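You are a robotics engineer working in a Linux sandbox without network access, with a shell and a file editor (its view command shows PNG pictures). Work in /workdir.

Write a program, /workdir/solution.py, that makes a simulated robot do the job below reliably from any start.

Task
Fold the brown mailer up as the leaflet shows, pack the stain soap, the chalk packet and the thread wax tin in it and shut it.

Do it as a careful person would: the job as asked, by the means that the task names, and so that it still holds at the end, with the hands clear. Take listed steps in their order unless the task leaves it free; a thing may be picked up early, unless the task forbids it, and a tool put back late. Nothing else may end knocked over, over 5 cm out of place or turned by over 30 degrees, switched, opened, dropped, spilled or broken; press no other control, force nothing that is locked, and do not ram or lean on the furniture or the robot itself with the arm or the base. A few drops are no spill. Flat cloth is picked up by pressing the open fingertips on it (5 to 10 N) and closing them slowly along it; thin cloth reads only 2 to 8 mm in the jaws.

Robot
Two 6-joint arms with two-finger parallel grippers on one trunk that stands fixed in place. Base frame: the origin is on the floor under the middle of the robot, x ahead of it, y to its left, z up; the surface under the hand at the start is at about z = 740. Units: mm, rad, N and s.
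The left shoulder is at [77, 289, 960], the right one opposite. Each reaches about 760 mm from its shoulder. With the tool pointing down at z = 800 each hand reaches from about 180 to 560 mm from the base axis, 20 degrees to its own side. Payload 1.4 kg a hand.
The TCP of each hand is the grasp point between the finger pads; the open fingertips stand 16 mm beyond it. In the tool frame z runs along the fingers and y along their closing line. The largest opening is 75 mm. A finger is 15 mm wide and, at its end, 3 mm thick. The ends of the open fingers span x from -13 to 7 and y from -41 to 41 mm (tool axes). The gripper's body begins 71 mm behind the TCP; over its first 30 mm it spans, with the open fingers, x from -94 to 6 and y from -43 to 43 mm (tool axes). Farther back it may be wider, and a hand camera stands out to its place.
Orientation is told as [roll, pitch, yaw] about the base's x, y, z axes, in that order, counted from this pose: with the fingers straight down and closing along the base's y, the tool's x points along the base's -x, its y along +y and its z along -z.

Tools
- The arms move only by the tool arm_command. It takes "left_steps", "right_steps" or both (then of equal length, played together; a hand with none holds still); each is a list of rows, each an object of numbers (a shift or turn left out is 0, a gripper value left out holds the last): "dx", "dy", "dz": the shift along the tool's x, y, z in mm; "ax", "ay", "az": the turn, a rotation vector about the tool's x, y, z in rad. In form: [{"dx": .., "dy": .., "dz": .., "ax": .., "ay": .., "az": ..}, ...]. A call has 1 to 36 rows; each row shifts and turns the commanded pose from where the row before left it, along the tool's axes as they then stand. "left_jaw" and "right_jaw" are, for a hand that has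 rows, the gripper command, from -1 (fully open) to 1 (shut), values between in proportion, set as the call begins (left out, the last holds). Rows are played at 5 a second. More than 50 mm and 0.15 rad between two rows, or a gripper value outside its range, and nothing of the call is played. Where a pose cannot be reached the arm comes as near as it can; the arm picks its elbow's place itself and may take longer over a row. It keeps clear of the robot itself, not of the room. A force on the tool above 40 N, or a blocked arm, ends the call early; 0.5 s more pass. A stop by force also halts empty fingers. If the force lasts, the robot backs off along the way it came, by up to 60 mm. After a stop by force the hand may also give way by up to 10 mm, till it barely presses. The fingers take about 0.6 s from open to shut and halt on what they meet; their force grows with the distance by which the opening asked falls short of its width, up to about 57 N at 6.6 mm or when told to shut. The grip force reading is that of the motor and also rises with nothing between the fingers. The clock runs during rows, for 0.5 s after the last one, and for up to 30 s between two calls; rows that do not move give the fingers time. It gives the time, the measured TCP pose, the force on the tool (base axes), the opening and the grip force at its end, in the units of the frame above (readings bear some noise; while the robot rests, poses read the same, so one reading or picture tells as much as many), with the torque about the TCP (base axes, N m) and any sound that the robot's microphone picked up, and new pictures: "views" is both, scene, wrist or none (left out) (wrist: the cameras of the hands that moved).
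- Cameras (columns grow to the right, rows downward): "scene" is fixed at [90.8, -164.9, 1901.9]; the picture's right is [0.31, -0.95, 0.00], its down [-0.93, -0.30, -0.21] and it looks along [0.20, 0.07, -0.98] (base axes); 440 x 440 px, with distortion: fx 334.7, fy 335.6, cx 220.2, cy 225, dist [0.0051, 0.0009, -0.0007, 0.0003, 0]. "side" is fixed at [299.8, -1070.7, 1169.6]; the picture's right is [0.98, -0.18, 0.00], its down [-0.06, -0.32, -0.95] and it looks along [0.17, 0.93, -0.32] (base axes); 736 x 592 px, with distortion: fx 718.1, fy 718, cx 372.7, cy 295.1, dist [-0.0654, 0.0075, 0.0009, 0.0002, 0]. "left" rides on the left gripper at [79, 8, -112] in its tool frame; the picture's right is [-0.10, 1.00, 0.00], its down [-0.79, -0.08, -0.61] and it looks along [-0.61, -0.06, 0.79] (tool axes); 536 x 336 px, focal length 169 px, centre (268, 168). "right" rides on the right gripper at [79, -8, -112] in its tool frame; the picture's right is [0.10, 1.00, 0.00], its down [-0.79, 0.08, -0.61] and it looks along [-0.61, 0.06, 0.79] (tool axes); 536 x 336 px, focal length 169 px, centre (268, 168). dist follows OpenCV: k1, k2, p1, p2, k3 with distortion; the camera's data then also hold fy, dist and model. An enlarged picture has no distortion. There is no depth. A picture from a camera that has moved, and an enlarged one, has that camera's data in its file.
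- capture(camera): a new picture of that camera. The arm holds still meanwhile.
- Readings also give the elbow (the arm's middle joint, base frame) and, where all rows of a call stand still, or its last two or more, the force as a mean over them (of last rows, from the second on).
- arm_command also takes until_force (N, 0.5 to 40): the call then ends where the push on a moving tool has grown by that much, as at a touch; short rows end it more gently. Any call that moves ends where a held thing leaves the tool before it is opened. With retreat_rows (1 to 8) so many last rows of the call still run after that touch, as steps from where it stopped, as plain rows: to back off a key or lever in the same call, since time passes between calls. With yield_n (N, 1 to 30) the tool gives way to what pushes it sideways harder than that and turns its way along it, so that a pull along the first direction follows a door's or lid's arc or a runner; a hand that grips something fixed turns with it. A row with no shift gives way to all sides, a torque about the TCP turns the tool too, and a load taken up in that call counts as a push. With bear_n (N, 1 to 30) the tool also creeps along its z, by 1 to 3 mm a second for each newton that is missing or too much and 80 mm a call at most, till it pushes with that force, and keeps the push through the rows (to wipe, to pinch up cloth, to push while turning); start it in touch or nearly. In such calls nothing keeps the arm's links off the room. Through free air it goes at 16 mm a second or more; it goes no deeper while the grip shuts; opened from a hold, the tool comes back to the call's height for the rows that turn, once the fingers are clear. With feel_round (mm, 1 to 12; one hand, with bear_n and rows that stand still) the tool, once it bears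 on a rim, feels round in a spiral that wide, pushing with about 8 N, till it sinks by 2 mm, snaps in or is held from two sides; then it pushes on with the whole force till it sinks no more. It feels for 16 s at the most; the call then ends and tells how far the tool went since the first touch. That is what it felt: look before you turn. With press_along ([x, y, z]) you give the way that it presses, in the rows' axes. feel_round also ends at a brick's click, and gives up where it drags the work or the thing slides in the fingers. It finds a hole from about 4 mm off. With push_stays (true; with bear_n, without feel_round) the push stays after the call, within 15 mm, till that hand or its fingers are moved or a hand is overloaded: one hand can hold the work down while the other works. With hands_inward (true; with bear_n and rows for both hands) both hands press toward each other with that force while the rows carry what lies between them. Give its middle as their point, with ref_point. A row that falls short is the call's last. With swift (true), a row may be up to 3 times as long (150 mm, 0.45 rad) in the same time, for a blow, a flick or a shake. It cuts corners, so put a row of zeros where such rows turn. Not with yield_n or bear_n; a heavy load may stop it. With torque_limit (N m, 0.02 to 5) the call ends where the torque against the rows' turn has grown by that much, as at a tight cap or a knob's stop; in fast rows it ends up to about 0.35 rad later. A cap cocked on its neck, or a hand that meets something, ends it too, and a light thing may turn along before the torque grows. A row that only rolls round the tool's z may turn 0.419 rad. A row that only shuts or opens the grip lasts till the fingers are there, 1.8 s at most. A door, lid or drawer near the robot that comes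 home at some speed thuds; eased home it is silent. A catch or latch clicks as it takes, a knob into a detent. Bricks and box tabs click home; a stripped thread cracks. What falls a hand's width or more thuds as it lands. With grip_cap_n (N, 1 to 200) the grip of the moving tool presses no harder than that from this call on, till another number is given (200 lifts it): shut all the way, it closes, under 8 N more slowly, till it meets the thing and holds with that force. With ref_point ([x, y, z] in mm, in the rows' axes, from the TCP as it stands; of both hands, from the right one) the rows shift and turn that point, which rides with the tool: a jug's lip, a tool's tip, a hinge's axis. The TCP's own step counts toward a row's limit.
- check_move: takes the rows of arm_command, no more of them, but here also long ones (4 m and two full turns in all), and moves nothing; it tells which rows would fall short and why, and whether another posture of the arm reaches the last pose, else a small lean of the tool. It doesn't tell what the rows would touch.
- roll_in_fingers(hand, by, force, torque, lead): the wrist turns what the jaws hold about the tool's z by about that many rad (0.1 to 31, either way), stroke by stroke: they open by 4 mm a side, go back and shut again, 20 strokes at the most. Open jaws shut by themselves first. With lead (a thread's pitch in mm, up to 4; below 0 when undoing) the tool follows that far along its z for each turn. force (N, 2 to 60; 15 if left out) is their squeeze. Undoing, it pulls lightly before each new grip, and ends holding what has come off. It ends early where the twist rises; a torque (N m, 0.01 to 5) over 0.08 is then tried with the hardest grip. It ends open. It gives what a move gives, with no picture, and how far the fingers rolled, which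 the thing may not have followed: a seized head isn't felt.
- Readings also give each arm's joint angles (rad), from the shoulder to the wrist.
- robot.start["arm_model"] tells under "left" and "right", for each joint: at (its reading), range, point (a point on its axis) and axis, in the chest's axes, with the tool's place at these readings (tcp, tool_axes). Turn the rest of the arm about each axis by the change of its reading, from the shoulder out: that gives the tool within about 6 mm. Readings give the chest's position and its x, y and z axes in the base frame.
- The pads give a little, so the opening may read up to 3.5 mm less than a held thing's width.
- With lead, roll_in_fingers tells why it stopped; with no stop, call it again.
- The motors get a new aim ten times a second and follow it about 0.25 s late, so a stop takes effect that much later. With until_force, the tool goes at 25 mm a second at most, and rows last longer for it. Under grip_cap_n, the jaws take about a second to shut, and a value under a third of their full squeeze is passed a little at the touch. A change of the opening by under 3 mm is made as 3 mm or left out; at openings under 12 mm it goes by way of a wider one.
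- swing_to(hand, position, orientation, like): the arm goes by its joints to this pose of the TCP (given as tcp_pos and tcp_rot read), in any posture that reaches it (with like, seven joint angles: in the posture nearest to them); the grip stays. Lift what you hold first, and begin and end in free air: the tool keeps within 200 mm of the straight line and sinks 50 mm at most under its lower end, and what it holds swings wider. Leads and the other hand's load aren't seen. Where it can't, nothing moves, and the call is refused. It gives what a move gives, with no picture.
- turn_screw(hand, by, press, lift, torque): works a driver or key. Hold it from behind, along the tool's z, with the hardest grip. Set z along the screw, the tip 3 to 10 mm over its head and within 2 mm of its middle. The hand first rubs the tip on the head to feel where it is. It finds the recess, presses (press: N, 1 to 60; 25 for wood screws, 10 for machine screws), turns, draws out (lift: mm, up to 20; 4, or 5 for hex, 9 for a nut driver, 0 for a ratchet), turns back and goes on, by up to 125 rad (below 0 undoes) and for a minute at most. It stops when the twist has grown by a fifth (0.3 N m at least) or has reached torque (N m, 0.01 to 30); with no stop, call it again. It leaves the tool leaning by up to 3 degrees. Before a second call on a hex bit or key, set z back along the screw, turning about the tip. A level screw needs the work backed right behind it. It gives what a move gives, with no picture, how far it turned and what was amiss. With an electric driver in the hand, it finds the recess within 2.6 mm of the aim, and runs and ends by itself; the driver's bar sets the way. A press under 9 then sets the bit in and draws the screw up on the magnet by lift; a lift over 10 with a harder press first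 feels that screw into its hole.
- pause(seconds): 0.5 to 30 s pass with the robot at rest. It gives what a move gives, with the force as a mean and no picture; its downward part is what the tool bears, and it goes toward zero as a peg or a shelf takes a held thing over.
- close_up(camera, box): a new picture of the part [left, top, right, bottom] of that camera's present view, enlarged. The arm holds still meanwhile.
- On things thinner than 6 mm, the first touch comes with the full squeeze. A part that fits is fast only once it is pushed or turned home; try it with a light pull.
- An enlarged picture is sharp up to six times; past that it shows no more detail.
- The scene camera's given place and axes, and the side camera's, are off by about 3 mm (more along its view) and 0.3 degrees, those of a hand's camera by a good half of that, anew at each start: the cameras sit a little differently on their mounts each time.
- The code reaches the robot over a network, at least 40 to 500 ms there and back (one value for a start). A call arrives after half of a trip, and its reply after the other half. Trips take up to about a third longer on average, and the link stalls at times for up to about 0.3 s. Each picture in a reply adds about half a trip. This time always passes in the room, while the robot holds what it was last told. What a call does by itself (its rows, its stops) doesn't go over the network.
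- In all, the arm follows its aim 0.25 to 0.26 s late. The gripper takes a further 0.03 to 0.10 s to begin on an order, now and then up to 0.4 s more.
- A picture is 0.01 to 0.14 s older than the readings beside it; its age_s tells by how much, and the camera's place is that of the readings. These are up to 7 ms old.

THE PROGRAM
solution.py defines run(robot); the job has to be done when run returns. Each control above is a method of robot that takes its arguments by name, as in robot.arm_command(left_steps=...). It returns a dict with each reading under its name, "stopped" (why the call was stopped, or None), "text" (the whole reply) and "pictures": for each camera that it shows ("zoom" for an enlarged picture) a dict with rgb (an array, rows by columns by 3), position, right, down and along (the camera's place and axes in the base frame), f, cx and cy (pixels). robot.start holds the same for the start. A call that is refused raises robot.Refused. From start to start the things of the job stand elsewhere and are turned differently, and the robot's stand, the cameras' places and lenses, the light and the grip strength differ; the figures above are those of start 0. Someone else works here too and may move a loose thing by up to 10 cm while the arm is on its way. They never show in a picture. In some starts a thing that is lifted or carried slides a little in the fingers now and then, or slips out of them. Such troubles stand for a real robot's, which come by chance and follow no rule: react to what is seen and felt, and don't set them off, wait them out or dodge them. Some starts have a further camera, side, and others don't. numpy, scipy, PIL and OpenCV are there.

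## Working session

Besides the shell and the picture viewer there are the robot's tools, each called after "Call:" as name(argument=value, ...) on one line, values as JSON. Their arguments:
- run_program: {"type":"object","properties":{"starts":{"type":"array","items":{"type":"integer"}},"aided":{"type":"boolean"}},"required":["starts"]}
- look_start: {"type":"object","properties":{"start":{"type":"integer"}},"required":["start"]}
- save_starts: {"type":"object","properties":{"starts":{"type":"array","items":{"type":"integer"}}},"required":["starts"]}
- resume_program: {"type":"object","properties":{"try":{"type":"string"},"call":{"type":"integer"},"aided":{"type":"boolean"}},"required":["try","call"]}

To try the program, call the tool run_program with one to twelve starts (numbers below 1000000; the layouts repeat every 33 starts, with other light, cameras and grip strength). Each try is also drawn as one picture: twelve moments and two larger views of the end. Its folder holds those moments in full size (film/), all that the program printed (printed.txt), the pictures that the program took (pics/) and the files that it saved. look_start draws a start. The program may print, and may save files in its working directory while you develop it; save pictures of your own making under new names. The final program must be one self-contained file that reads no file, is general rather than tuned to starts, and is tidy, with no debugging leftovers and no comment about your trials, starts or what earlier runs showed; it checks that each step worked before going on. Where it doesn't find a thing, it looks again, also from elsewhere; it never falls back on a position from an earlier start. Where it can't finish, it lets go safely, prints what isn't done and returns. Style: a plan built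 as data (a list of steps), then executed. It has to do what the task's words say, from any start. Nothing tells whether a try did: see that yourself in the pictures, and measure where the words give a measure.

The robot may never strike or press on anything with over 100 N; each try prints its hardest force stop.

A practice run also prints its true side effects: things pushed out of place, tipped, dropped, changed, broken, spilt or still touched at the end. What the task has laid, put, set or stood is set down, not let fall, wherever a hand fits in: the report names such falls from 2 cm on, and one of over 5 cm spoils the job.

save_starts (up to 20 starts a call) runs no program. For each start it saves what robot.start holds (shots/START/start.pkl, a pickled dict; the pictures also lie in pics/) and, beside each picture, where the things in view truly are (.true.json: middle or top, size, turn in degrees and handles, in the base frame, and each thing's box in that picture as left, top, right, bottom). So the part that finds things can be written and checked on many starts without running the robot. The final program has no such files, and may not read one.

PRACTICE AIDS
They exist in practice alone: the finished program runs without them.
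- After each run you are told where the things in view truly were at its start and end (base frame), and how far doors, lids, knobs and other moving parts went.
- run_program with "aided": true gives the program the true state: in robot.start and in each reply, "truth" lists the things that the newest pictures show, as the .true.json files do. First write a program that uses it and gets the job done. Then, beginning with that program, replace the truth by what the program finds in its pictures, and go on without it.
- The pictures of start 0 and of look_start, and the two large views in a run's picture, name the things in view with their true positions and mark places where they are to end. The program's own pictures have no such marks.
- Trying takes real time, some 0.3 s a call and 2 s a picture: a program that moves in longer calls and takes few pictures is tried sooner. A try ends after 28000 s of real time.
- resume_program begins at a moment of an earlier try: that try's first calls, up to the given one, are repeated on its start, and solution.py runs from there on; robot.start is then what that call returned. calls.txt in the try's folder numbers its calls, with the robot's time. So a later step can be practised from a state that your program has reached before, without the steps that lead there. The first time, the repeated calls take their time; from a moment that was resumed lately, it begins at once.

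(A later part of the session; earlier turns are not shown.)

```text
truly, parts that move: brown mailer left front ear turns from 90 (shut) to 0 (open) degrees: -0 at the start, -13.7 to 156.5 on the way, 89.5 at the end; brown mailer left outer wall turns from 90 (shut) to 0 (open) degrees: 0 at the start, -0.1 to 90.5 on the way, 89.6 at the end; brown mailer left wall top turns from 90 (shut) to 0 (open) degrees: 0 at the start, 0 to 98.3 on the way, 90.1 at the end; brown mailer left lid wing turns from 90 (shut) to 0 (open) degrees: 0 at the start, 0 to 168.7 on the way, 90.4 at the end; brown mailer left inner wall turns from 90 (shut) to 0 (open) degrees: 0 at the start, -0.1 to 109.8 on the way, 89.3 at the end; brown mailer tuck flap turns from 90 (shut) to 0 (open) degrees: -0 at the start, -0 to 115.1 on the way, 88.4 at the end; brown mailer lid turns from 90 (shut) to 0 (open) degrees: -0 at the start, -12.5 to 91.2 on the way, 91.2 at the end; brown mailer left back ear turns from 90 (shut) to 0 (open) degrees: 0 at the start, -23.5 to 162.2 on the way, 89.6 at the end
Trouble at 'crease the back wall': an arm was stopped in row 26 (left hand): the force on the tool passed its limit at 40 N (the readings are from after the stop).
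Trouble at 'fold the left ears in': the left front ear stands at 76 degrees.
Trouble at 'pack the stain soap': the stain soap is not between the fingers.

start 48: the program ran to its end; ended at 1222 s after 696 calls; force stops 0; side effects: none; picture: runs/122_start48/film.png
truly, at the start (base frame, mm): brown mailer middle [542.0, -129.0, 741.0], turned 70.0 degrees; stain soap middle [411.0, 228.0, 749.0], turned -74.0 degrees; brown mailer inside top [538.0, -128.0, 743.0], turned 70.0 degrees; chalk packet middle [438.0, 368.0, 748.0], turned 98.0 degrees; thread wax tin middle [419.0, -490.0, 748.0], turned 159.0 degrees; brown mailer left back ear middle [409.0, -217.0, 741.0], turned to 0.0 degrees (shut 90.0, open 0.0); brown mailer left lid wing middle [322.0, -175.0, 741.0], turned to 0.0 degrees (shut 90.0, open 0.0); brown mailer right lid wing middle [403.0, 47.0, 741.0], turned to 0.0 degrees (shut 90.0, open 0.0); brown mailer left wall top middle [481.0, -295.0, 741.0], turned to 0.0 degrees (shut 90.0, open 0.0); brown mailer left outer wall middle [494.0, -259.0, 741.0], turned to 0.0 degrees (shut 90.0, open 0.0); brown mailer left inner wall middle [469.0, -330.0, 741.0], turned to 0.0 degrees (shut 90.0, open 0.0); brown mailer tuck flap middle [277.0, -33.0, 741.0], turned to -0.0 degrees (shut 90.0, open 0.0); brown mailer back wall middle [451.0, -96.0, 741.0], turned to -0.0 degrees (shut 90.0, open 0.0); brown mailer lid middle [363.0, -64.0, 741.0], turned to -0.0 degrees (shut 90.0, open 0.0); brown mailer right back ear middle [496.0, 23.0, 741.0], turned to 0.0 degrees (shut 90.0, open 0.0); brown mailer left front ear middle [587.0, -282.0, 741.0], turned to -0.0 degrees (shut 90.0, open 0.0)
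truly, at the end (base frame, mm): brown mailer middle [372.0, 3.0, 741.0], turned -85.0 degrees; stain soap middle [368.0, 62.0, 752.0], turned 1.0 degrees; brown mailer inside top [376.0, 3.0, 743.0], turned -85.0 degrees; chalk packet middle [350.0, 0.0, 751.0], turned 94.0 degrees; thread wax tin middle [401.0, -53.0, 751.0], turned -167.0 degrees; brown mailer left wall top middle [364.0, 102.0, 811.0], turned to 89.9 degrees (shut 90.0, open 0.0); brown mailer right wall top middle [381.0, -97.0, 811.0], turned to 89.4 degrees (shut 90.0, open 0.0); brown mailer left front ear middle [330.0, 99.0, 775.0], turned to 89.5 degrees (shut 90.0, open 0.0); brown mailer right front ear middle [347.0, -100.0, 775.0], turned to 89.5 degrees (shut 90.0, open 0.0); brown mailer left outer wall middle [364.0, 106.0, 776.0], turned to 89.6 degrees (shut 90.0, open 0.0); brown mailer left lid wing middle [366.0, 94.0, 782.0], turned to 90.0 degrees (shut 90.0, open 0.0); brown mailer left inner wall middle [364.0, 99.0, 777.0], turned to 89.5 degrees (shut 90.0, open 0.0); brown mailer right outer wall middle [381.0, -101.0, 776.0], turned to 89.6 degrees (shut 90.0, open 0.0); brown mailer right lid wing middle [381.0, -89.0, 782.0], turned to 89.9 degrees (shut 90.0, open 0.0); brown mailer right inner wall middle [380.0, -94.0, 777.0], turned to 90.0 degrees (shut 90.0, open 0.0); brown mailer left back ear middle [397.0, 105.0, 774.0], turned to 89.6 degrees (shut 90.0, open 0.0)
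truly, parts that move: brown mailer left back ear turns from 90 (shut) to 0 (open) degrees: 0 at the start, -25 to 163.5 on the way, 89.6 at the end; brown mailer left lid wing turns from 90 (shut) to 0 (open) degrees: 0 at the start, 0 to 168.2 on the way, 90 at the end; brown mailer right lid wing turns from 90 (shut) to 0 (open) degrees: 0 at the start, 0 to 168.1 on the way, 89.9 at the end; brown mailer left wall top turns from 90 (shut) to 0 (open) degrees: 0 at the start, 0 to 98.4 on the way, 89.9 at the end; brown mailer left outer wall turns from 90 (shut) to 0 (open) degrees: 0 at the start, -0.1 to 90.5 on the way, 89.6 at the end; brown mailer left inner wall turns from 90 (shut) to 0 (open) degrees: 0 at the start, -0.1 to 110.2 on the way, 89.5 at the end; brown mailer tuck flap turns from 90 (shut) to 0 (open) degrees: -0 at the start, -0 to 122.1 on the way, 88.3 at the end; brown mailer back wall turns from 90 (shut) to 0 (open) degrees: -0 at the start, -0 to 146.6 on the way, 90.8 at the end
Trouble at 'fold the left ears in': the left front ear stands at 72 degrees.

start 49: the program ran to its end; ended at 1396 s after 782 calls; force stops 1, the hardest at 40 N; side effects: none; picture: runs/122_start49/film.png
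truly, at the start (base frame, mm): brown mailer middle [400.0, 20.0, 741.0], turned -94.0 degrees; stain soap middle [265.0, 259.0, 749.0], turned 139.0 degrees; brown mailer inside top [404.0, 19.0, 743.0], turned -94.0 degrees; chalk packet middle [455.0, 340.0, 748.0], turned -10.0 degrees; thread wax tin middle [433.0, -374.0, 748.0], turned -42.0 degrees; brown mailer right front ear middle [296.0, -100.0, 741.0], turned to -0.0 degrees (shut 90.0, open 0.0); brown mailer left front ear middle [315.0, 154.0, 741.0], turned to -0.0 degrees (shut 90.0, open 0.0); brown mailer left wall top middle [413.0, 195.0, 741.0], turned to 0.0 degrees (shut 90.0, open 0.0); brown mailer left outer wall middle [410.0, 157.0, 741.0], turned to 0.0 degrees (shut 90.0, open 0.0); brown mailer left inner wall middle [416.0, 232.0, 741.0], turned to 0.0 degrees (shut 90.0, open 0.0); brown mailer front wall middle [304.0, 27.0, 741.0], turned to 0.0 degrees (shut 90.0, open 0.0); brown mailer right outer wall middle [389.0, -118.0, 741.0], turned to 0.0 degrees (shut 90.0, open 0.0); brown mailer right wall top middle [387.0, -156.0, 741.0], turned to 0.0 degrees (shut 90.0, open 0.0); brown mailer left back ear middle [504.0, 140.0, 741.0], turned to 0.0 degrees (shut 90.0, open 0.0); brown mailer right inner wall middle [384.0, -193.0, 741.0], turned to 0.0 degrees (shut 90.0, open 0.0); brown mailer right back ear middle [485.0, -115.0, 741.0], turned to 0.0 degrees (shut 90.0, open 0.0)
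truly, at the end (base frame, mm): brown mailer middle [381.0, 7.0, 741.0], turned -89.0 degrees; stain soap middle [385.0, 64.0, 752.0], turned 178.0 degrees; brown mailer inside top [385.0, 7.0, 743.0], turned -89.0 degrees; chalk packet middle [364.0, 6.0, 751.0], turned 2.0 degrees; thread wax tin middle [416.0, -47.0, 751.0], turned -29.0 degrees; brown mailer left wall top middle [380.0, 107.0, 811.0], turned to 88.0 degrees (shut 90.0, open 0.0); brown mailer right wall top middle [382.0, -93.0, 811.0], turned to 87.5 degrees (shut 90.0, open 0.0); brown mailer left front ear middle [346.0, 107.0, 775.0], turned to 89.6 degrees (shut 90.0, open 0.0); brown mailer right front ear middle [348.0, -94.0, 775.0], turned to 89.5 degrees (shut 90.0, open 0.0); brown mailer left outer wall middle [380.0, 110.0, 776.0], turned to 89.6 degrees (shut 90.0, open 0.0); brown mailer left lid wing middle [381.0, 99.0, 782.0], turned to 90.0 degrees (shut 90.0, open 0.0); brown mailer right outer wall middle [382.0, -97.0, 776.0], turned to 89.6 degrees (shut 90.0, open 0.0); brown mailer right lid wing middle [383.0, -84.0, 782.0], turned to 91.5 degrees (shut 90.0, open 0.0); brown mailer left inner wall middle [380.0, 103.0, 777.0], turned to 91.4 degrees (shut 90.0, open 0.0); brown mailer right inner wall middle [382.0, -89.0, 777.0], turned to 91.9 degrees (shut 90.0, open 0.0); brown mailer left back ear middle [414.0, 107.0, 774.0], turned to 89.6 degrees (shut 90.0, open 0.0)
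truly, parts that move: brown mailer right front ear turns from 90 (shut) to 0 (open) degrees: -0 at the start, -13.4 to 151.9 on the way, 89.5 at the end; brown mailer left front ear turns from 90 (shut) to 0 (open) degrees: -0 at the start, -13.4 to 156.1 on the way, 89.6 at the end; brown mailer left wall top turns from 90 (shut) to 0 (open) degrees: 0 at the start, 0 to 99.3 on the way, 88 at the end; brown mailer left outer wall turns from 90 (shut) to 0 (open) degrees: 0 at the start, -0.1 to 90.4 on the way, 89.6 at the end; brown mailer left inner wall turns from 90 (shut) to 0 (open) degrees: 0 at the start, -0.1 to 110.2 on the way, 91.4 at the end; brown mailer front wall turns from 90 (shut) to 0 (open) degrees: 0 at the start, -2.5 to 141.4 on the way, 89.4 at the end; brown mailer right outer wall turns from 90 (shut) to 0 (open) degrees: 0 at the start, -0.1 to 90.5 on the way, 89.6 at the end; brown mailer right wall top turns from 90 (shut) to 0 (open) degrees: 0 at the start, -0.5 to 98.9 on the way, 87.5 at the end
Trouble at 'crease the back wall': an arm was stopped in row 26 (left hand): the force on the tool passed its limit at 40 N (the readings are from after the stop).
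Trouble at 'roll the right side wall in': the right side wall does not fold shut.
Trouble at 'roll the left side wall in': the left side wall does not fold shut.

start 51: the program ran to its end; ended at 1371 s after 767 calls; force stops 0; side effects: none; picture: runs/122_start51/film.png
truly, at the start (base frame, mm): brown mailer middle [351.0, -47.0, 741.0], turned -65.0 degrees; stain soap middle [490.0, 276.0, 749.0], turned 51.0 degrees; brown mailer inside top [354.0, -46.0, 743.0], turned -65.0 degrees; chalk packet middle [321.0, 420.0, 748.0], turned -106.0 degrees; thread wax tin middle [267.0, -390.0, 748.0], turned -175.0 degrees; brown mailer left inner wall middle [261.0, 146.0, 741.0], turned to 0.0 degrees (shut 90.0, open 0.0); brown mailer left wall top middle [277.0, 112.0, 741.0], turned to 0.0 degrees (shut 90.0, open 0.0); brown mailer left outer wall middle [293.0, 78.0, 741.0], turned to 0.0 degrees (shut 90.0, open 0.0); brown mailer left back ear middle [383.0, 108.0, 741.0], turned to 0.0 degrees (shut 90.0, open 0.0); brown mailer front wall middle [264.0, -87.0, 741.0], turned to 0.0 degrees (shut 90.0, open 0.0); brown mailer left front ear middle [211.0, 29.0, 741.0], turned to -0.0 degrees (shut 90.0, open 0.0); brown mailer right front ear middle [318.0, -203.0, 741.0], turned to -0.0 degrees (shut 90.0, open 0.0); brown mailer left lid wing middle [474.0, 140.0, 741.0], turned to 0.0 degrees (shut 90.0, open 0.0); brown mailer right outer wall middle [409.0, -173.0, 741.0], turned to 0.0 degrees (shut 90.0, open 0.0); brown mailer back wall middle [438.0, -7.0, 741.0], turned to -0.0 degrees (shut 90.0, open 0.0); brown mailer right wall top middle [424.0, -207.0, 741.0], turned to 0.0 degrees (shut 90.0, open 0.0)
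truly, at the end (base frame, mm): brown mailer middle [387.0, -3.0, 741.0], turned -90.0 degrees; stain soap middle [398.0, 53.0, 752.0], turned -3.0 degrees; brown mailer inside top [391.0, -3.0, 743.0], turned -90.0 degrees; chalk packet middle [370.0, -6.0, 751.0], turned -90.0 degrees; thread wax tin middle [416.0, -56.0, 751.0], turned -131.0 degrees; brown mailer right wall top middle [387.0, -104.0, 811.0], turned to 88.5 degrees (shut 90.0, open 0.0); brown mailer left wall top middle [386.0, 97.0, 811.0], turned to 89.9 degrees (shut 90.0, open 0.0); brown mailer right front ear middle [353.0, -104.0, 775.0], turned to 89.5 degrees (shut 90.0, open 0.0); brown mailer left front ear middle [352.0, 96.0, 775.0], turned to 89.5 degrees (shut 90.0, open 0.0); brown mailer right outer wall middle [387.0, -107.0, 776.0], turned to 89.6 degrees (shut 90.0, open 0.0); brown mailer right lid wing middle [388.0, -95.0, 782.0], turned to 90.4 degrees (shut 90.0, open 0.0); brown mailer right inner wall middle [387.0, -100.0, 777.0], turned to 90.9 degrees (shut 90.0, open 0.0); brown mailer left outer wall middle [386.0, 100.0, 776.0], turned to 89.6 degrees (shut 90.0, open 0.0); brown mailer left lid wing middle [387.0, 88.0, 782.0], turned to 90.6 degrees (shut 90.0, open 0.0); brown mailer left inner wall middle [386.0, 93.0, 777.0], turned to 89.5 degrees (shut 90.0, open 0.0); brown mailer right back ear middle [421.0, -103.0, 774.0], turned to 89.6 degrees (shut 90.0, open 0.0)
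truly, parts that move: brown mailer left inner wall turns from 90 (shut) to 0 (open) degrees: 0 at the start, -0.2 to 110.5 on the way, 89.5 at the end; brown mailer left wall top turns from 90 (shut) to 0 (open) degrees: 0 at the start, 0 to 98.4 on the way, 89.9 at the end; brown mailer left outer wall turns from 90 (shut) to 0 (open) degrees: 0 at the start, -0.1 to 90.4 on the way, 89.6 at the end; brown mailer left back ear turns from 90 (shut) to 0 (open) degrees: 0 at the start, -25 to 161.2 on the way, 89.6 at the end; brown mailer front wall turns from 90 (shut) to 0 (open) degrees: 0 at the start, -1.8 to 141.9 on the way, 89.5 at the end; brown mailer left front ear turns from 90 (shut) to 0 (open) degrees: -0 at the start, -14.4 to 153.6 on the way, 89.5 at the end; brown mailer right front ear turns from 90 (shut) to 0 (open) degrees: -0 at the start, -14.4 to 153.9 on the way, 89.5 at the end; brown mailer left lid wing turns from 90 (shut) to 0 (open) degrees: 0 at the start, -0.1 to 168.9 on the way, 90.6 at the end
Trouble at 'fold the right ears in': the right front ear stands at 74 degrees.
Trouble at 'fold the left ears in': the left front ear stands at 72 degrees.
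Trouble at 'pack the thread wax tin': the thread wax tin is not between the fingers.

start 52: the program ran to its end; ended at 1377 s after 710 calls; force stops 1, the hardest at 40 N; side effects: none; picture: runs/122_start52/film.png
truly, at the start (base frame, mm): brown mailer middle [335.0, 25.0, 741.0], turned -99.0 degrees; stain soap middle [568.0, 381.0, 749.0], turned 24.0 degrees; brown mailer inside top [339.0, 24.0, 743.0], turned -99.0 degrees; chalk packet middle [430.0, 423.0, 748.0], turned 159.0 degrees; thread wax tin middle [271.0, -393.0, 748.0], turned 34.0 degrees; brown mailer right front ear middle [222.0, -87.0, 741.0], turned to -0.0 degrees (shut 90.0, open 0.0); brown mailer right outer wall middle [314.0, -111.0, 741.0], turned to 0.0 degrees (shut 90.0, open 0.0); brown mailer front wall middle [240.0, 39.0, 741.0], turned to 0.0 degrees (shut 90.0, open 0.0); brown mailer right wall top middle [308.0, -149.0, 741.0], turned to 0.0 degrees (shut 90.0, open 0.0); brown mailer right inner wall middle [303.0, -186.0, 741.0], turned to 0.0 degrees (shut 90.0, open 0.0); brown mailer right back ear middle [409.0, -115.0, 741.0], turned to 0.0 degrees (shut 90.0, open 0.0); brown mailer back wall middle [430.0, 11.0, 741.0], turned to -0.0 degrees (shut 90.0, open 0.0); brown mailer left front ear middle [260.0, 165.0, 741.0], turned to -0.0 degrees (shut 90.0, open 0.0); brown mailer left outer wall middle [355.0, 162.0, 741.0], turned to 0.0 degrees (shut 90.0, open 0.0); brown mailer right lid wing middle [506.0, -120.0, 741.0], turned to 0.0 degrees (shut 90.0, open 0.0); brown mailer left back ear middle [447.0, 137.0, 741.0], turned to 0.0 degrees (shut 90.0, open 0.0)
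truly, at the end (base frame, mm): brown mailer middle [380.0, -9.0, 741.0], turned -86.0 degrees; stain soap middle [384.0, 47.0, 752.0], turned 2.0 degrees; brown mailer inside top [384.0, -8.0, 743.0], turned -86.0 degrees; chalk packet middle [362.0, -10.0, 751.0], turned -177.0 degrees; thread wax tin middle [417.0, -61.0, 751.0], turned 60.0 degrees; brown mailer right wall top middle [388.0, -109.0, 811.0], turned to 88.8 degrees (shut 90.0, open 0.0); brown mailer left wall top middle [373.0, 91.0, 810.0], turned to 90.9 degrees (shut 90.0, open 0.0); brown mailer right front ear middle [353.0, -111.0, 775.0], turned to 89.5 degrees (shut 90.0, open 0.0); brown mailer left front ear middle [339.0, 89.0, 775.0], turned to 89.5 degrees (shut 90.0, open 0.0); brown mailer right outer wall middle [388.0, -112.0, 776.0], turned to 89.6 degrees (shut 90.0, open 0.0); brown mailer right lid wing middle [388.0, -100.0, 782.0], turned to 90.8 degrees (shut 90.0, open 0.0); brown mailer right inner wall middle [387.0, -105.0, 777.0], turned to 90.6 degrees (shut 90.0, open 0.0); brown mailer left outer wall middle [373.0, 95.0, 776.0], turned to 89.6 degrees (shut 90.0, open 0.0); brown mailer left lid wing middle [375.0, 83.0, 782.0], turned to 90.8 degrees (shut 90.0, open 0.0); brown mailer left inner wall middle [374.0, 88.0, 776.0], turned to 88.5 degrees (shut 90.0, open 0.0); brown mailer left back ear middle [407.0, 94.0, 774.0], turned to 89.6 degrees (shut 90.0, open 0.0)
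truly, parts that move: brown mailer right front ear turns from 90 (shut) to 0 (open) degrees: -0 at the start, -15 to 152.2 on the way, 89.5 at the end; brown mailer right outer wall turns from 90 (shut) to 0 (open) degrees: 0 at the start, -0.1 to 90.5 on the way, 89.6 at the end; brown mailer front wall turns from 90 (shut) to 0 (open) degrees: 0 at the start, 0 to 142.2 on the way, 89.3 at the end; brown mailer right wall top turns from 90 (shut) to 0 (open) degrees: 0 at the start, -0.5 to 97.8 on the way, 88.8 at the end; brown mailer right inner wall turns from 90 (shut) to 0 (open) degrees: 0 at the start, 0 to 110.6 on the way, 90.6 at the end; brown mailer right back ear turns from 90 (shut) to 0 (open) degrees: 0 at the start, -28.8 to 161.2 on the way, 89.6 at the end; brown mailer back wall turns from 90 (shut) to 0 (open) degrees: -0 at the start, -0.1 to 148.3 on the way, 91 at the end; brown mailer left front ear turns from 90 (shut) to 0 (open) degrees: -0 at the start, -15 to 154 on the way, 89.5 at the end
Trouble at 'crease the back wall': an arm was stopped in row 26 (left hand): the force on the tool passed its limit at 40 N (the readings are from after the stop).
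Trouble at 'fold the left ears in': the left front ear stands at 74 degrees.

start 67: the program ran to its end; ended at 1270 s after 742 calls; force stops 0; side effects: none; picture: runs/122_start67/film.png
truly, at the start (base frame, mm): brown mailer middle [360.0, -90.0, 741.0], turned 161.0 degrees; stain soap middle [240.0, 327.0, 749.0], turned -109.0 degrees; brown mailer inside top [359.0, -94.0, 743.0], turned 161.0 degrees; chalk packet middle [497.0, 311.0, 748.0], turned 46.0 degrees; thread wax tin middle [214.0, -458.0, 748.0], turned 87.0 degrees; brown mailer back wall middle [329.0, -181.0, 741.0], turned to -0.0 degrees (shut 90.0, open 0.0); brown mailer right back ear middle [209.0, -138.0, 741.0], turned to 0.0 degrees (shut 90.0, open 0.0); brown mailer right outer wall middle [230.0, -45.0, 741.0], turned to 0.0 degrees (shut 90.0, open 0.0); brown mailer lid middle [299.0, -270.0, 741.0], turned to -0.0 degrees (shut 90.0, open 0.0); brown mailer right front ear middle [270.0, 41.0, 741.0], turned to -0.0 degrees (shut 90.0, open 0.0); brown mailer right wall top middle [194.0, -33.0, 741.0], turned to 0.0 degrees (shut 90.0, open 0.0); brown mailer right lid wing middle [187.0, -233.0, 741.0], turned to 0.0 degrees (shut 90.0, open 0.0); brown mailer front wall middle [391.0, 1.0, 741.0], turned to 0.0 degrees (shut 90.0, open 0.0); brown mailer left back ear middle [450.0, -221.0, 741.0], turned to 0.0 degrees (shut 90.0, open 0.0); brown mailer right inner wall middle [159.0, -21.0, 741.0], turned to 0.0 degrees (shut 90.0, open 0.0); brown mailer left outer wall middle [491.0, -134.0, 741.0], turned to 0.0 degrees (shut 90.0, open 0.0)
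truly, at the end (base frame, mm): brown mailer middle [373.0, -1.0, 741.0], turned -88.0 degrees; stain soap middle [372.0, 55.0, 752.0], turned -178.0 degrees; brown mailer inside top [377.0, 0.0, 743.0], turned -88.0 degrees; chalk packet middle [355.0, -5.0, 751.0], turned 2.0 degrees; thread wax tin middle [402.0, -54.0, 751.0], turned -163.0 degrees; brown mailer left wall top middle [368.0, 100.0, 811.0], turned to 90.3 degrees (shut 90.0, open 0.0); brown mailer right wall top middle [377.0, -101.0, 811.0], turned to 90.0 degrees (shut 90.0, open 0.0); brown mailer right front ear middle [343.0, -102.0, 775.0], turned to 89.5 degrees (shut 90.0, open 0.0); brown mailer left front ear middle [334.0, 98.0, 775.0], turned to 89.5 degrees (shut 90.0, open 0.0); brown mailer left outer wall middle [368.0, 103.0, 776.0], turned to 89.6 degrees (shut 90.0, open 0.0); brown mailer right outer wall middle [377.0, -104.0, 776.0], turned to 89.6 degrees (shut 90.0, open 0.0); brown mailer right lid wing middle [378.0, -93.0, 782.0], turned to 89.7 degrees (shut 90.0, open 0.0); brown mailer left lid wing middle [370.0, 91.0, 782.0], turned to 91.0 degrees (shut 90.0, open 0.0); brown mailer left inner wall middle [369.0, 96.0, 776.0], turned to 89.1 degrees (shut 90.0, open 0.0); brown mailer right inner wall middle [377.0, -97.0, 777.0], turned to 89.4 degrees (shut 90.0, open 0.0); brown mailer left back ear middle [402.0, 101.0, 774.0], turned to 89.6 degrees (shut 90.0, open 0.0)
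truly, parts that move: brown mailer back wall turns from 90 (shut) to 0 (open) degrees: -0 at the start, -0.1 to 143.5 on the way, 90.7 at the end; brown mailer right back ear turns from 90 (shut) to 0 (open) degrees: 0 at the start, -16.6 to 152.9 on the way, 89.6 at the end; brown mailer right outer wall turns from 90 (shut) to 0 (open) degrees: 0 at the start, -0.1 to 90.5 on the way, 89.6 at the end; brown mailer lid turns from 90 (shut) to 0 (open) degrees: -0 at the start, -10.4 to 91.5 on the way, 91.5 at the end; brown mailer right front ear turns from 90 (shut) to 0 (open) degrees: -0 at the start, -17.2 to 151.6 on the way, 89.5 at the end; brown mailer right wall top turns from 90 (shut) to 0 (open) degrees: 0 at the start, -0.5 to 92.2 on the way, 90 at the end; brown mailer right lid wing turns from 90 (shut) to 0 (open) degrees: 0 at the start, -0.1 to 168.2 on the way, 89.7 at the end; brown mailer front wall turns from 90 (shut) to 0 (open) degrees: 0 at the start, -1.5 to 142.7 on the way, 89.4 at the end
Trouble at 'pack the stain soap': the stain soap is not between the fingers.

start 76: the program ran to its end; ended at 1234 s after 691 calls; force stops 0; side effects: none; picture: runs/122_start76/film.png
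truly, at the start (base frame, mm): brown mailer middle [356.0, -152.0, 741.0], turned -81.0 degrees; stain soap middle [274.0, 190.0, 749.0], turned -127.0 degrees; brown mailer inside top [360.0, -152.0, 743.0], turned -81.0 degrees; chalk packet middle [461.0, 257.0, 748.0], turned -2.0 degrees; thread wax tin middle [445.0, -458.0, 748.0], turned -133.0 degrees; brown mailer left inner wall middle [322.0, 58.0, 741.0], turned to 0.0 degrees (shut 90.0, open 0.0); brown mailer right front ear middle [282.0, -293.0, 741.0], turned to -0.0 degrees (shut 90.0, open 0.0); brown mailer left wall top middle [328.0, 21.0, 741.0], turned to 0.0 degrees (shut 90.0, open 0.0); brown mailer right outer wall middle [378.0, -289.0, 741.0], turned to 0.0 degrees (shut 90.0, open 0.0); brown mailer left outer wall middle [334.0, -16.0, 741.0], turned to 0.0 degrees (shut 90.0, open 0.0); brown mailer front wall middle [261.0, -167.0, 741.0], turned to 0.0 degrees (shut 90.0, open 0.0); brown mailer left front ear middle [242.0, -41.0, 741.0], turned to -0.0 degrees (shut 90.0, open 0.0); brown mailer right wall top middle [384.0, -326.0, 741.0], turned to 0.0 degrees (shut 90.0, open 0.0); brown mailer right inner wall middle [389.0, -363.0, 741.0], turned to 0.0 degrees (shut 90.0, open 0.0); brown mailer left back ear middle [429.0, -11.0, 741.0], turned to 0.0 degrees (shut 90.0, open 0.0); brown mailer right back ear middle [469.0, -263.0, 741.0], turned to 0.0 degrees (shut 90.0, open 0.0)
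truly, at the end (base frame, mm): brown mailer middle [375.0, 1.0, 741.0], turned -96.0 degrees; stain soap middle [384.0, 59.0, 752.0], turned 173.0 degrees; brown mailer inside top [379.0, 1.0, 743.0], turned -96.0 degrees; chalk packet middle [356.0, 4.0, 751.0], turned -7.0 degrees; thread wax tin middle [400.0, -56.0, 751.0], turned -117.0 degrees; brown mailer right wall top middle [364.0, -98.0, 811.0], turned to 89.0 degrees (shut 90.0, open 0.0); brown mailer left wall top middle [386.0, 101.0, 810.0], turned to 90.4 degrees (shut 90.0, open 0.0); brown mailer right front ear middle [330.0, -94.0, 775.0], turned to 89.5 degrees (shut 90.0, open 0.0); brown mailer left front ear middle [352.0, 104.0, 775.0], turned to 89.8 degrees (shut 90.0, open 0.0); brown mailer right outer wall middle [364.0, -102.0, 776.0], turned to 89.6 degrees (shut 90.0, open 0.0); brown mailer right lid wing middle [366.0, -90.0, 782.0], turned to 90.0 degrees (shut 90.0, open 0.0); brown mailer right inner wall middle [364.0, -95.0, 777.0], turned to 90.4 degrees (shut 90.0, open 0.0); brown mailer left outer wall middle [386.0, 104.0, 776.0], turned to 89.6 degrees (shut 90.0, open 0.0); brown mailer left lid wing middle [386.0, 93.0, 782.0], turned to 89.5 degrees (shut 90.0, open 0.0); brown mailer left inner wall middle [386.0, 97.0, 776.0], turned to 89.0 degrees (shut 90.0, open 0.0); brown mailer right back ear middle [397.0, -102.0, 774.0], turned to 89.6 degrees (shut 90.0, open 0.0)
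truly, parts that move: brown mailer left inner wall turns from 90 (shut) to 0 (open) degrees: 0 at the start, -0.2 to 109.9 on the way, 89 at the end; brown mailer right front ear turns from 90 (shut) to 0 (open) degrees: -0 at the start, -19.5 to 154.6 on the way, 89.5 at the end; brown mailer left wall top turns from 90 (shut) to 0 (open) degrees: 0 at the start, 0 to 98.4 on the way, 90.4 at the end; brown mailer right outer wall turns from 90 (shut) to 0 (open) degrees: 0 at the start, -0.1 to 90.4 on the way, 89.6 at the end; brown mailer left outer wall turns from 90 (shut) to 0 (open) degrees: 0 at the start, -0.1 to 90.4 on the way, 89.6 at the end; brown mailer front wall turns from 90 (shut) to 0 (open) degrees: 0 at the start, -2.3 to 143.5 on the way, 89.5 at the end; brown mailer left front ear turns from 90 (shut) to 0 (open) degrees: -0 at the start, -19.5 to 158.4 on the way, 89.8 at the end; brown mailer right wall top turns from 90 (shut) to 0 (open) degrees: 0 at the start, -0.4 to 98.1 on the way, 89 at the end
Trouble at 'fold the right ears in': the right front ear stands at 2 degrees.
```

```bash
cd /workdir && wc -l src/*.py && cat src/10_base.py src/20_mailer.py src/25_items.py
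```

```text
  110 src/10_base.py
   83 src/20_mailer.py
   21 src/25_items.py
  189 src/30_vision.py
   84 src/32_shape.py
   72 src/35_find.py
  323 src/40_arm.py
  333 src/50_job.py
  209 src/60_items.py
  433 src/70_fold.py
   26 src/80_plan.py
   35 src/90_run.py
 1918 total
"""Folds a roll-end mailer from its flat blank, packs three things in it and shuts it.

Units are mm, N and degrees; joint angles and rotation vectors are in rad.
"""
import re
from collections import namedtuple
from itertools import product

import cv2
import numpy as np
from scipy.optimize import least_squares

TABLE = 740.0
HANDS = ("left", "right")
CAMERAS = ("scene", *HANDS)
X, Y, Z = np.eye(3)


class Failed(Exception):
    """A step could not be done."""


# ---------------------------------------------------------------- geometry

def vec(*v):
    return np.array(v, float)


def unit(v):
    return np.asarray(v, float) / np.linalg.norm(v)


def rot(v):
    """Rotation matrix of a rotation vector."""
    return cv2.Rodrigues(np.asarray(v, float))[0]


def rotvec(m):
    v = vec(m[2, 1] - m[1, 2], m[0, 2] - m[2, 0], m[1, 0] - m[0, 1]) / 2
    s, c = np.linalg.norm(v), (np.trace(m) - 1) / 2
    if c < -0.99:
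        return cv2.Rodrigues(m)[0].ravel()
    return v if s < 1e-9 else v / s * np.arctan2(s, c)


def turn(axis, degrees):
    return rot(np.asarray(axis, float) * np.radians(degrees))


def roll_pitch_yaw(m):
    return [np.arctan2(m[2, 1], m[2, 2]), -np.arcsin(m[2, 0]), np.arctan2(m[1, 0], m[0, 0])]


def wrap(degrees):
    return (degrees + 180) % 360 - 180


class Pose:
    """A rigid placement: position p and rotation r."""

    def __init__(self, p=(0, 0, 0), r=np.eye(3)):
        self.p, self.r = np.array(p, float), np.array(r, float)

    def __mul__(self, other):
        return Pose(self.p + self.r @ other.p, self.r @ other.r)

    def __call__(self, points):
        return np.asarray(points, float) @ self.r.T + self.p

    def inverse(self):
        return Pose(-self.r.T @ self.p, self.r.T)

    def shifted(self, by):
        return Pose(self.p + by, self.r)

    def nudged(self, twist):
        return Pose(self.p + twist[:3], rot(twist[3:]) @ self.r)

    def twist_to(self, other):
        return np.r_[other.p - self.p, rotvec(other.r @ self.r.T)]

    @property
    def yaw(self):
        return azimuth(self.r[:, 0])


def hinge(point, axis, degrees):
    r = turn(axis, degrees)
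    return Pose(point - r @ point, r)


def on_table(x, y, yaw):
    return Pose((x, y, TABLE), turn(Z, yaw))


def close_to(a, b, distance, degrees):
    return np.linalg.norm(a.p - b.p) < distance and abs(wrap(a.yaw - b.yaw)) < degrees


def azimuth(v):
    return np.degrees(np.arctan2(v[1], v[0]))


def spaced(first, last, step):
    """Evenly spaced values from first to last, at most a step apart."""
    return np.linspace(first, last, max(1, int(np.ceil(abs(last - first) / step))) + 1)


def cuboid(low, high):
    return np.array(list(product(*zip(low, high))), float)


# ---------------------------------------------------------------- the mailer
# Its frame lies on the table under the middle of the floor panel: x runs to
# the right side wall, y to the back wall. Outlines are those of the flat blank.

CARD = 3.0


def _mirrored(outline):
    return [(-x, y) for x, y in outline[::-1]]


def _panels():
    """name -> (parent, point on the crease, axis of folding up, outline)"""
    front = [(0, -119.6), (5.5, -121), (9.7, -125.3), (11, -130.5), (100.2, -130.5), (100.2, -61.5)]
    tuck = [(87.4, 250), (87.4, 291.5), (85.8, 299.6), (80.6, 307), (73.8, 311.4), (65.7, 313)]
    ear = [(100.2, 64.9), (153.5, 64.9), (157.4, 68.7), (157.4, 112.7), (132, 126.5), (100.2, 128.3)]
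    panels = {
        "floor": (None, (0, 61.5), -X, [(103.3, -61.5), (103.3, 61.5), (-103.3, 61.5), (-103.3, -61.5)]),
        "front": ("floor", (0, -61.5), -X, front + _mirrored(front[1:])),
        "back": ("floor", (0, 61.5), X, [(100.2, 61.5), (100.2, 130.6), (-100.2, 130.6), (-100.2, 61.5)]),
        "lid": ("back", (0, 130.6), X, [(92.6, 130.6), (92.6, 250), (-92.6, 250), (-92.6, 130.6)]),
        "tuck": ("lid", (0, 250), X, tuck + _mirrored(tuck)),
    }
    sided = {
        "front ear": ("front", 100, [(x, -y) for x, y in ear[::-1]]),
        "back ear": ("back", 100, ear),
        "wing": ("lid", 92.3, [(92.6, 133.7), (101, 134.8), (111, 138.3), (121, 145), (133, 157),
                               (143, 169.4), (151.9, 183.8), (151.9, 222.4), (92.6, 243.8)]),
        "outer": ("floor", 103.3, [(103.3, -62.8), (172.4, -62.8), (172.4, 62.8), (103.3, 62.8)]),
        "top": ("{} outer", 172.4, [(172.4, -59), (179.2, -58.8), (179.2, 58.8), (172.4, 59)]),
        "inner": ("{} top", 179.2, [(179.2, -58.8), (246, -55.7), (246, -44.3), (249, -42), (249, -22.5),
                                    (246, -20.2), (246, 20.2), (249, 22.5), (249, 42), (246, 44.3),
                                    (246, 55.7), (179.2, 58.8)]),
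    }
    for side, sign in (("left", -1), ("right", 1)):
        for name, (parent, x, outline) in sided.items():
            panels[f"{side} {name}"] = (parent.format(side), (sign * x, 0), -sign * Y,
                                        outline if sign > 0 else _mirrored(outline))
    return panels


PANELS = _panels()


def panel_poses(base, angles):
    """Where each panel's part of the flat blank lies with the creases at these angles. The floor's angle tips it up."""
    poses = {}
    for name, (parent, point, axis, _) in PANELS.items():
        poses[name] = poses.get(parent, base) * hinge(vec(*point, CARD / 2), axis, angles.get(name, 0))
    return poses


def rim_samples(outline, spacing):
    """Points along a counter-clockwise outline, with their outward normals."""
    points, normals = [], []
    for a, b in zip(outline, outline[1:] + outline[:1]):
        a, b = vec(*a, 0), vec(*b, 0)
        length = np.linalg.norm(b - a)
        if length > 6:
            n = max(1, int(length / spacing))
            along = (b - a) / length
            points += [a + along * (1.5 + (length - 3) * (i + 0.5) / n) for i in range(n)]
            normals += [np.cross(along, Z)] * n
    return np.array(points).reshape(-1, 3), np.array(normals).reshape(-1, 3)


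def _blank_rim():
    polygons = [np.array(p[3], np.float32) for p in PANELS.values()]
    samples = [rim_samples(p[3], 4) for p in PANELS.values()]
    points, normals = (np.concatenate(s) for s in zip(*samples))
    free = [all(cv2.pointPolygonTest(g, tuple(p[:2]), False) < 0 for g in polygons)
            for p in points + 5 * normals]
    return points[free] + CARD * Z, normals[free]


BLANK_RIM = _blank_rim()


def apart(a, b):
    """How far the blank's rim shifts at most between two poses."""
    return np.abs(a(BLANK_RIM[0]) - b(BLANK_RIM[0])).max()


# ---------------------------------------------------------------- the things to pack
# A thing's frame lies under its middle with x along its length. Colours are ranges of the log ratios of red and
# of blue to green. It is set down at `spot` in the mailer's frame, by a hand that leans and rolls clear of the walls.

Item = namedtuple("Item", "name length width height red blue spot lean roll")

SOAP = Item("stain soap", 72, 46, 18, (-0.34, 0.0), (-1.0, -0.33), (-55, 4), 30, 18)
CHALK = Item("chalk packet", 56, 50, 17, (-1.5, -0.2), (0.22, 1.5), (3, -16), 21, 0)
TIN = Item("thread wax tin", 52, 52, 17, (0.55, 2.5), (-0.5, 0.3), (57, 24), 38, -20)
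ITEMS = (SOAP, CHALK, TIN)


def gap_to(item, pose, points):
    """How far points lie outside a thing's footprint."""
    d = np.abs(pose.inverse()(points)[..., :2])
    if item.length == item.width:
        return np.linalg.norm(d, axis=-1) - item.width / 2
    d = d - vec(item.length, item.width) / 2
    return np.linalg.norm(np.maximum(d, 0), axis=-1) + np.minimum(d.max(-1), 0)
```

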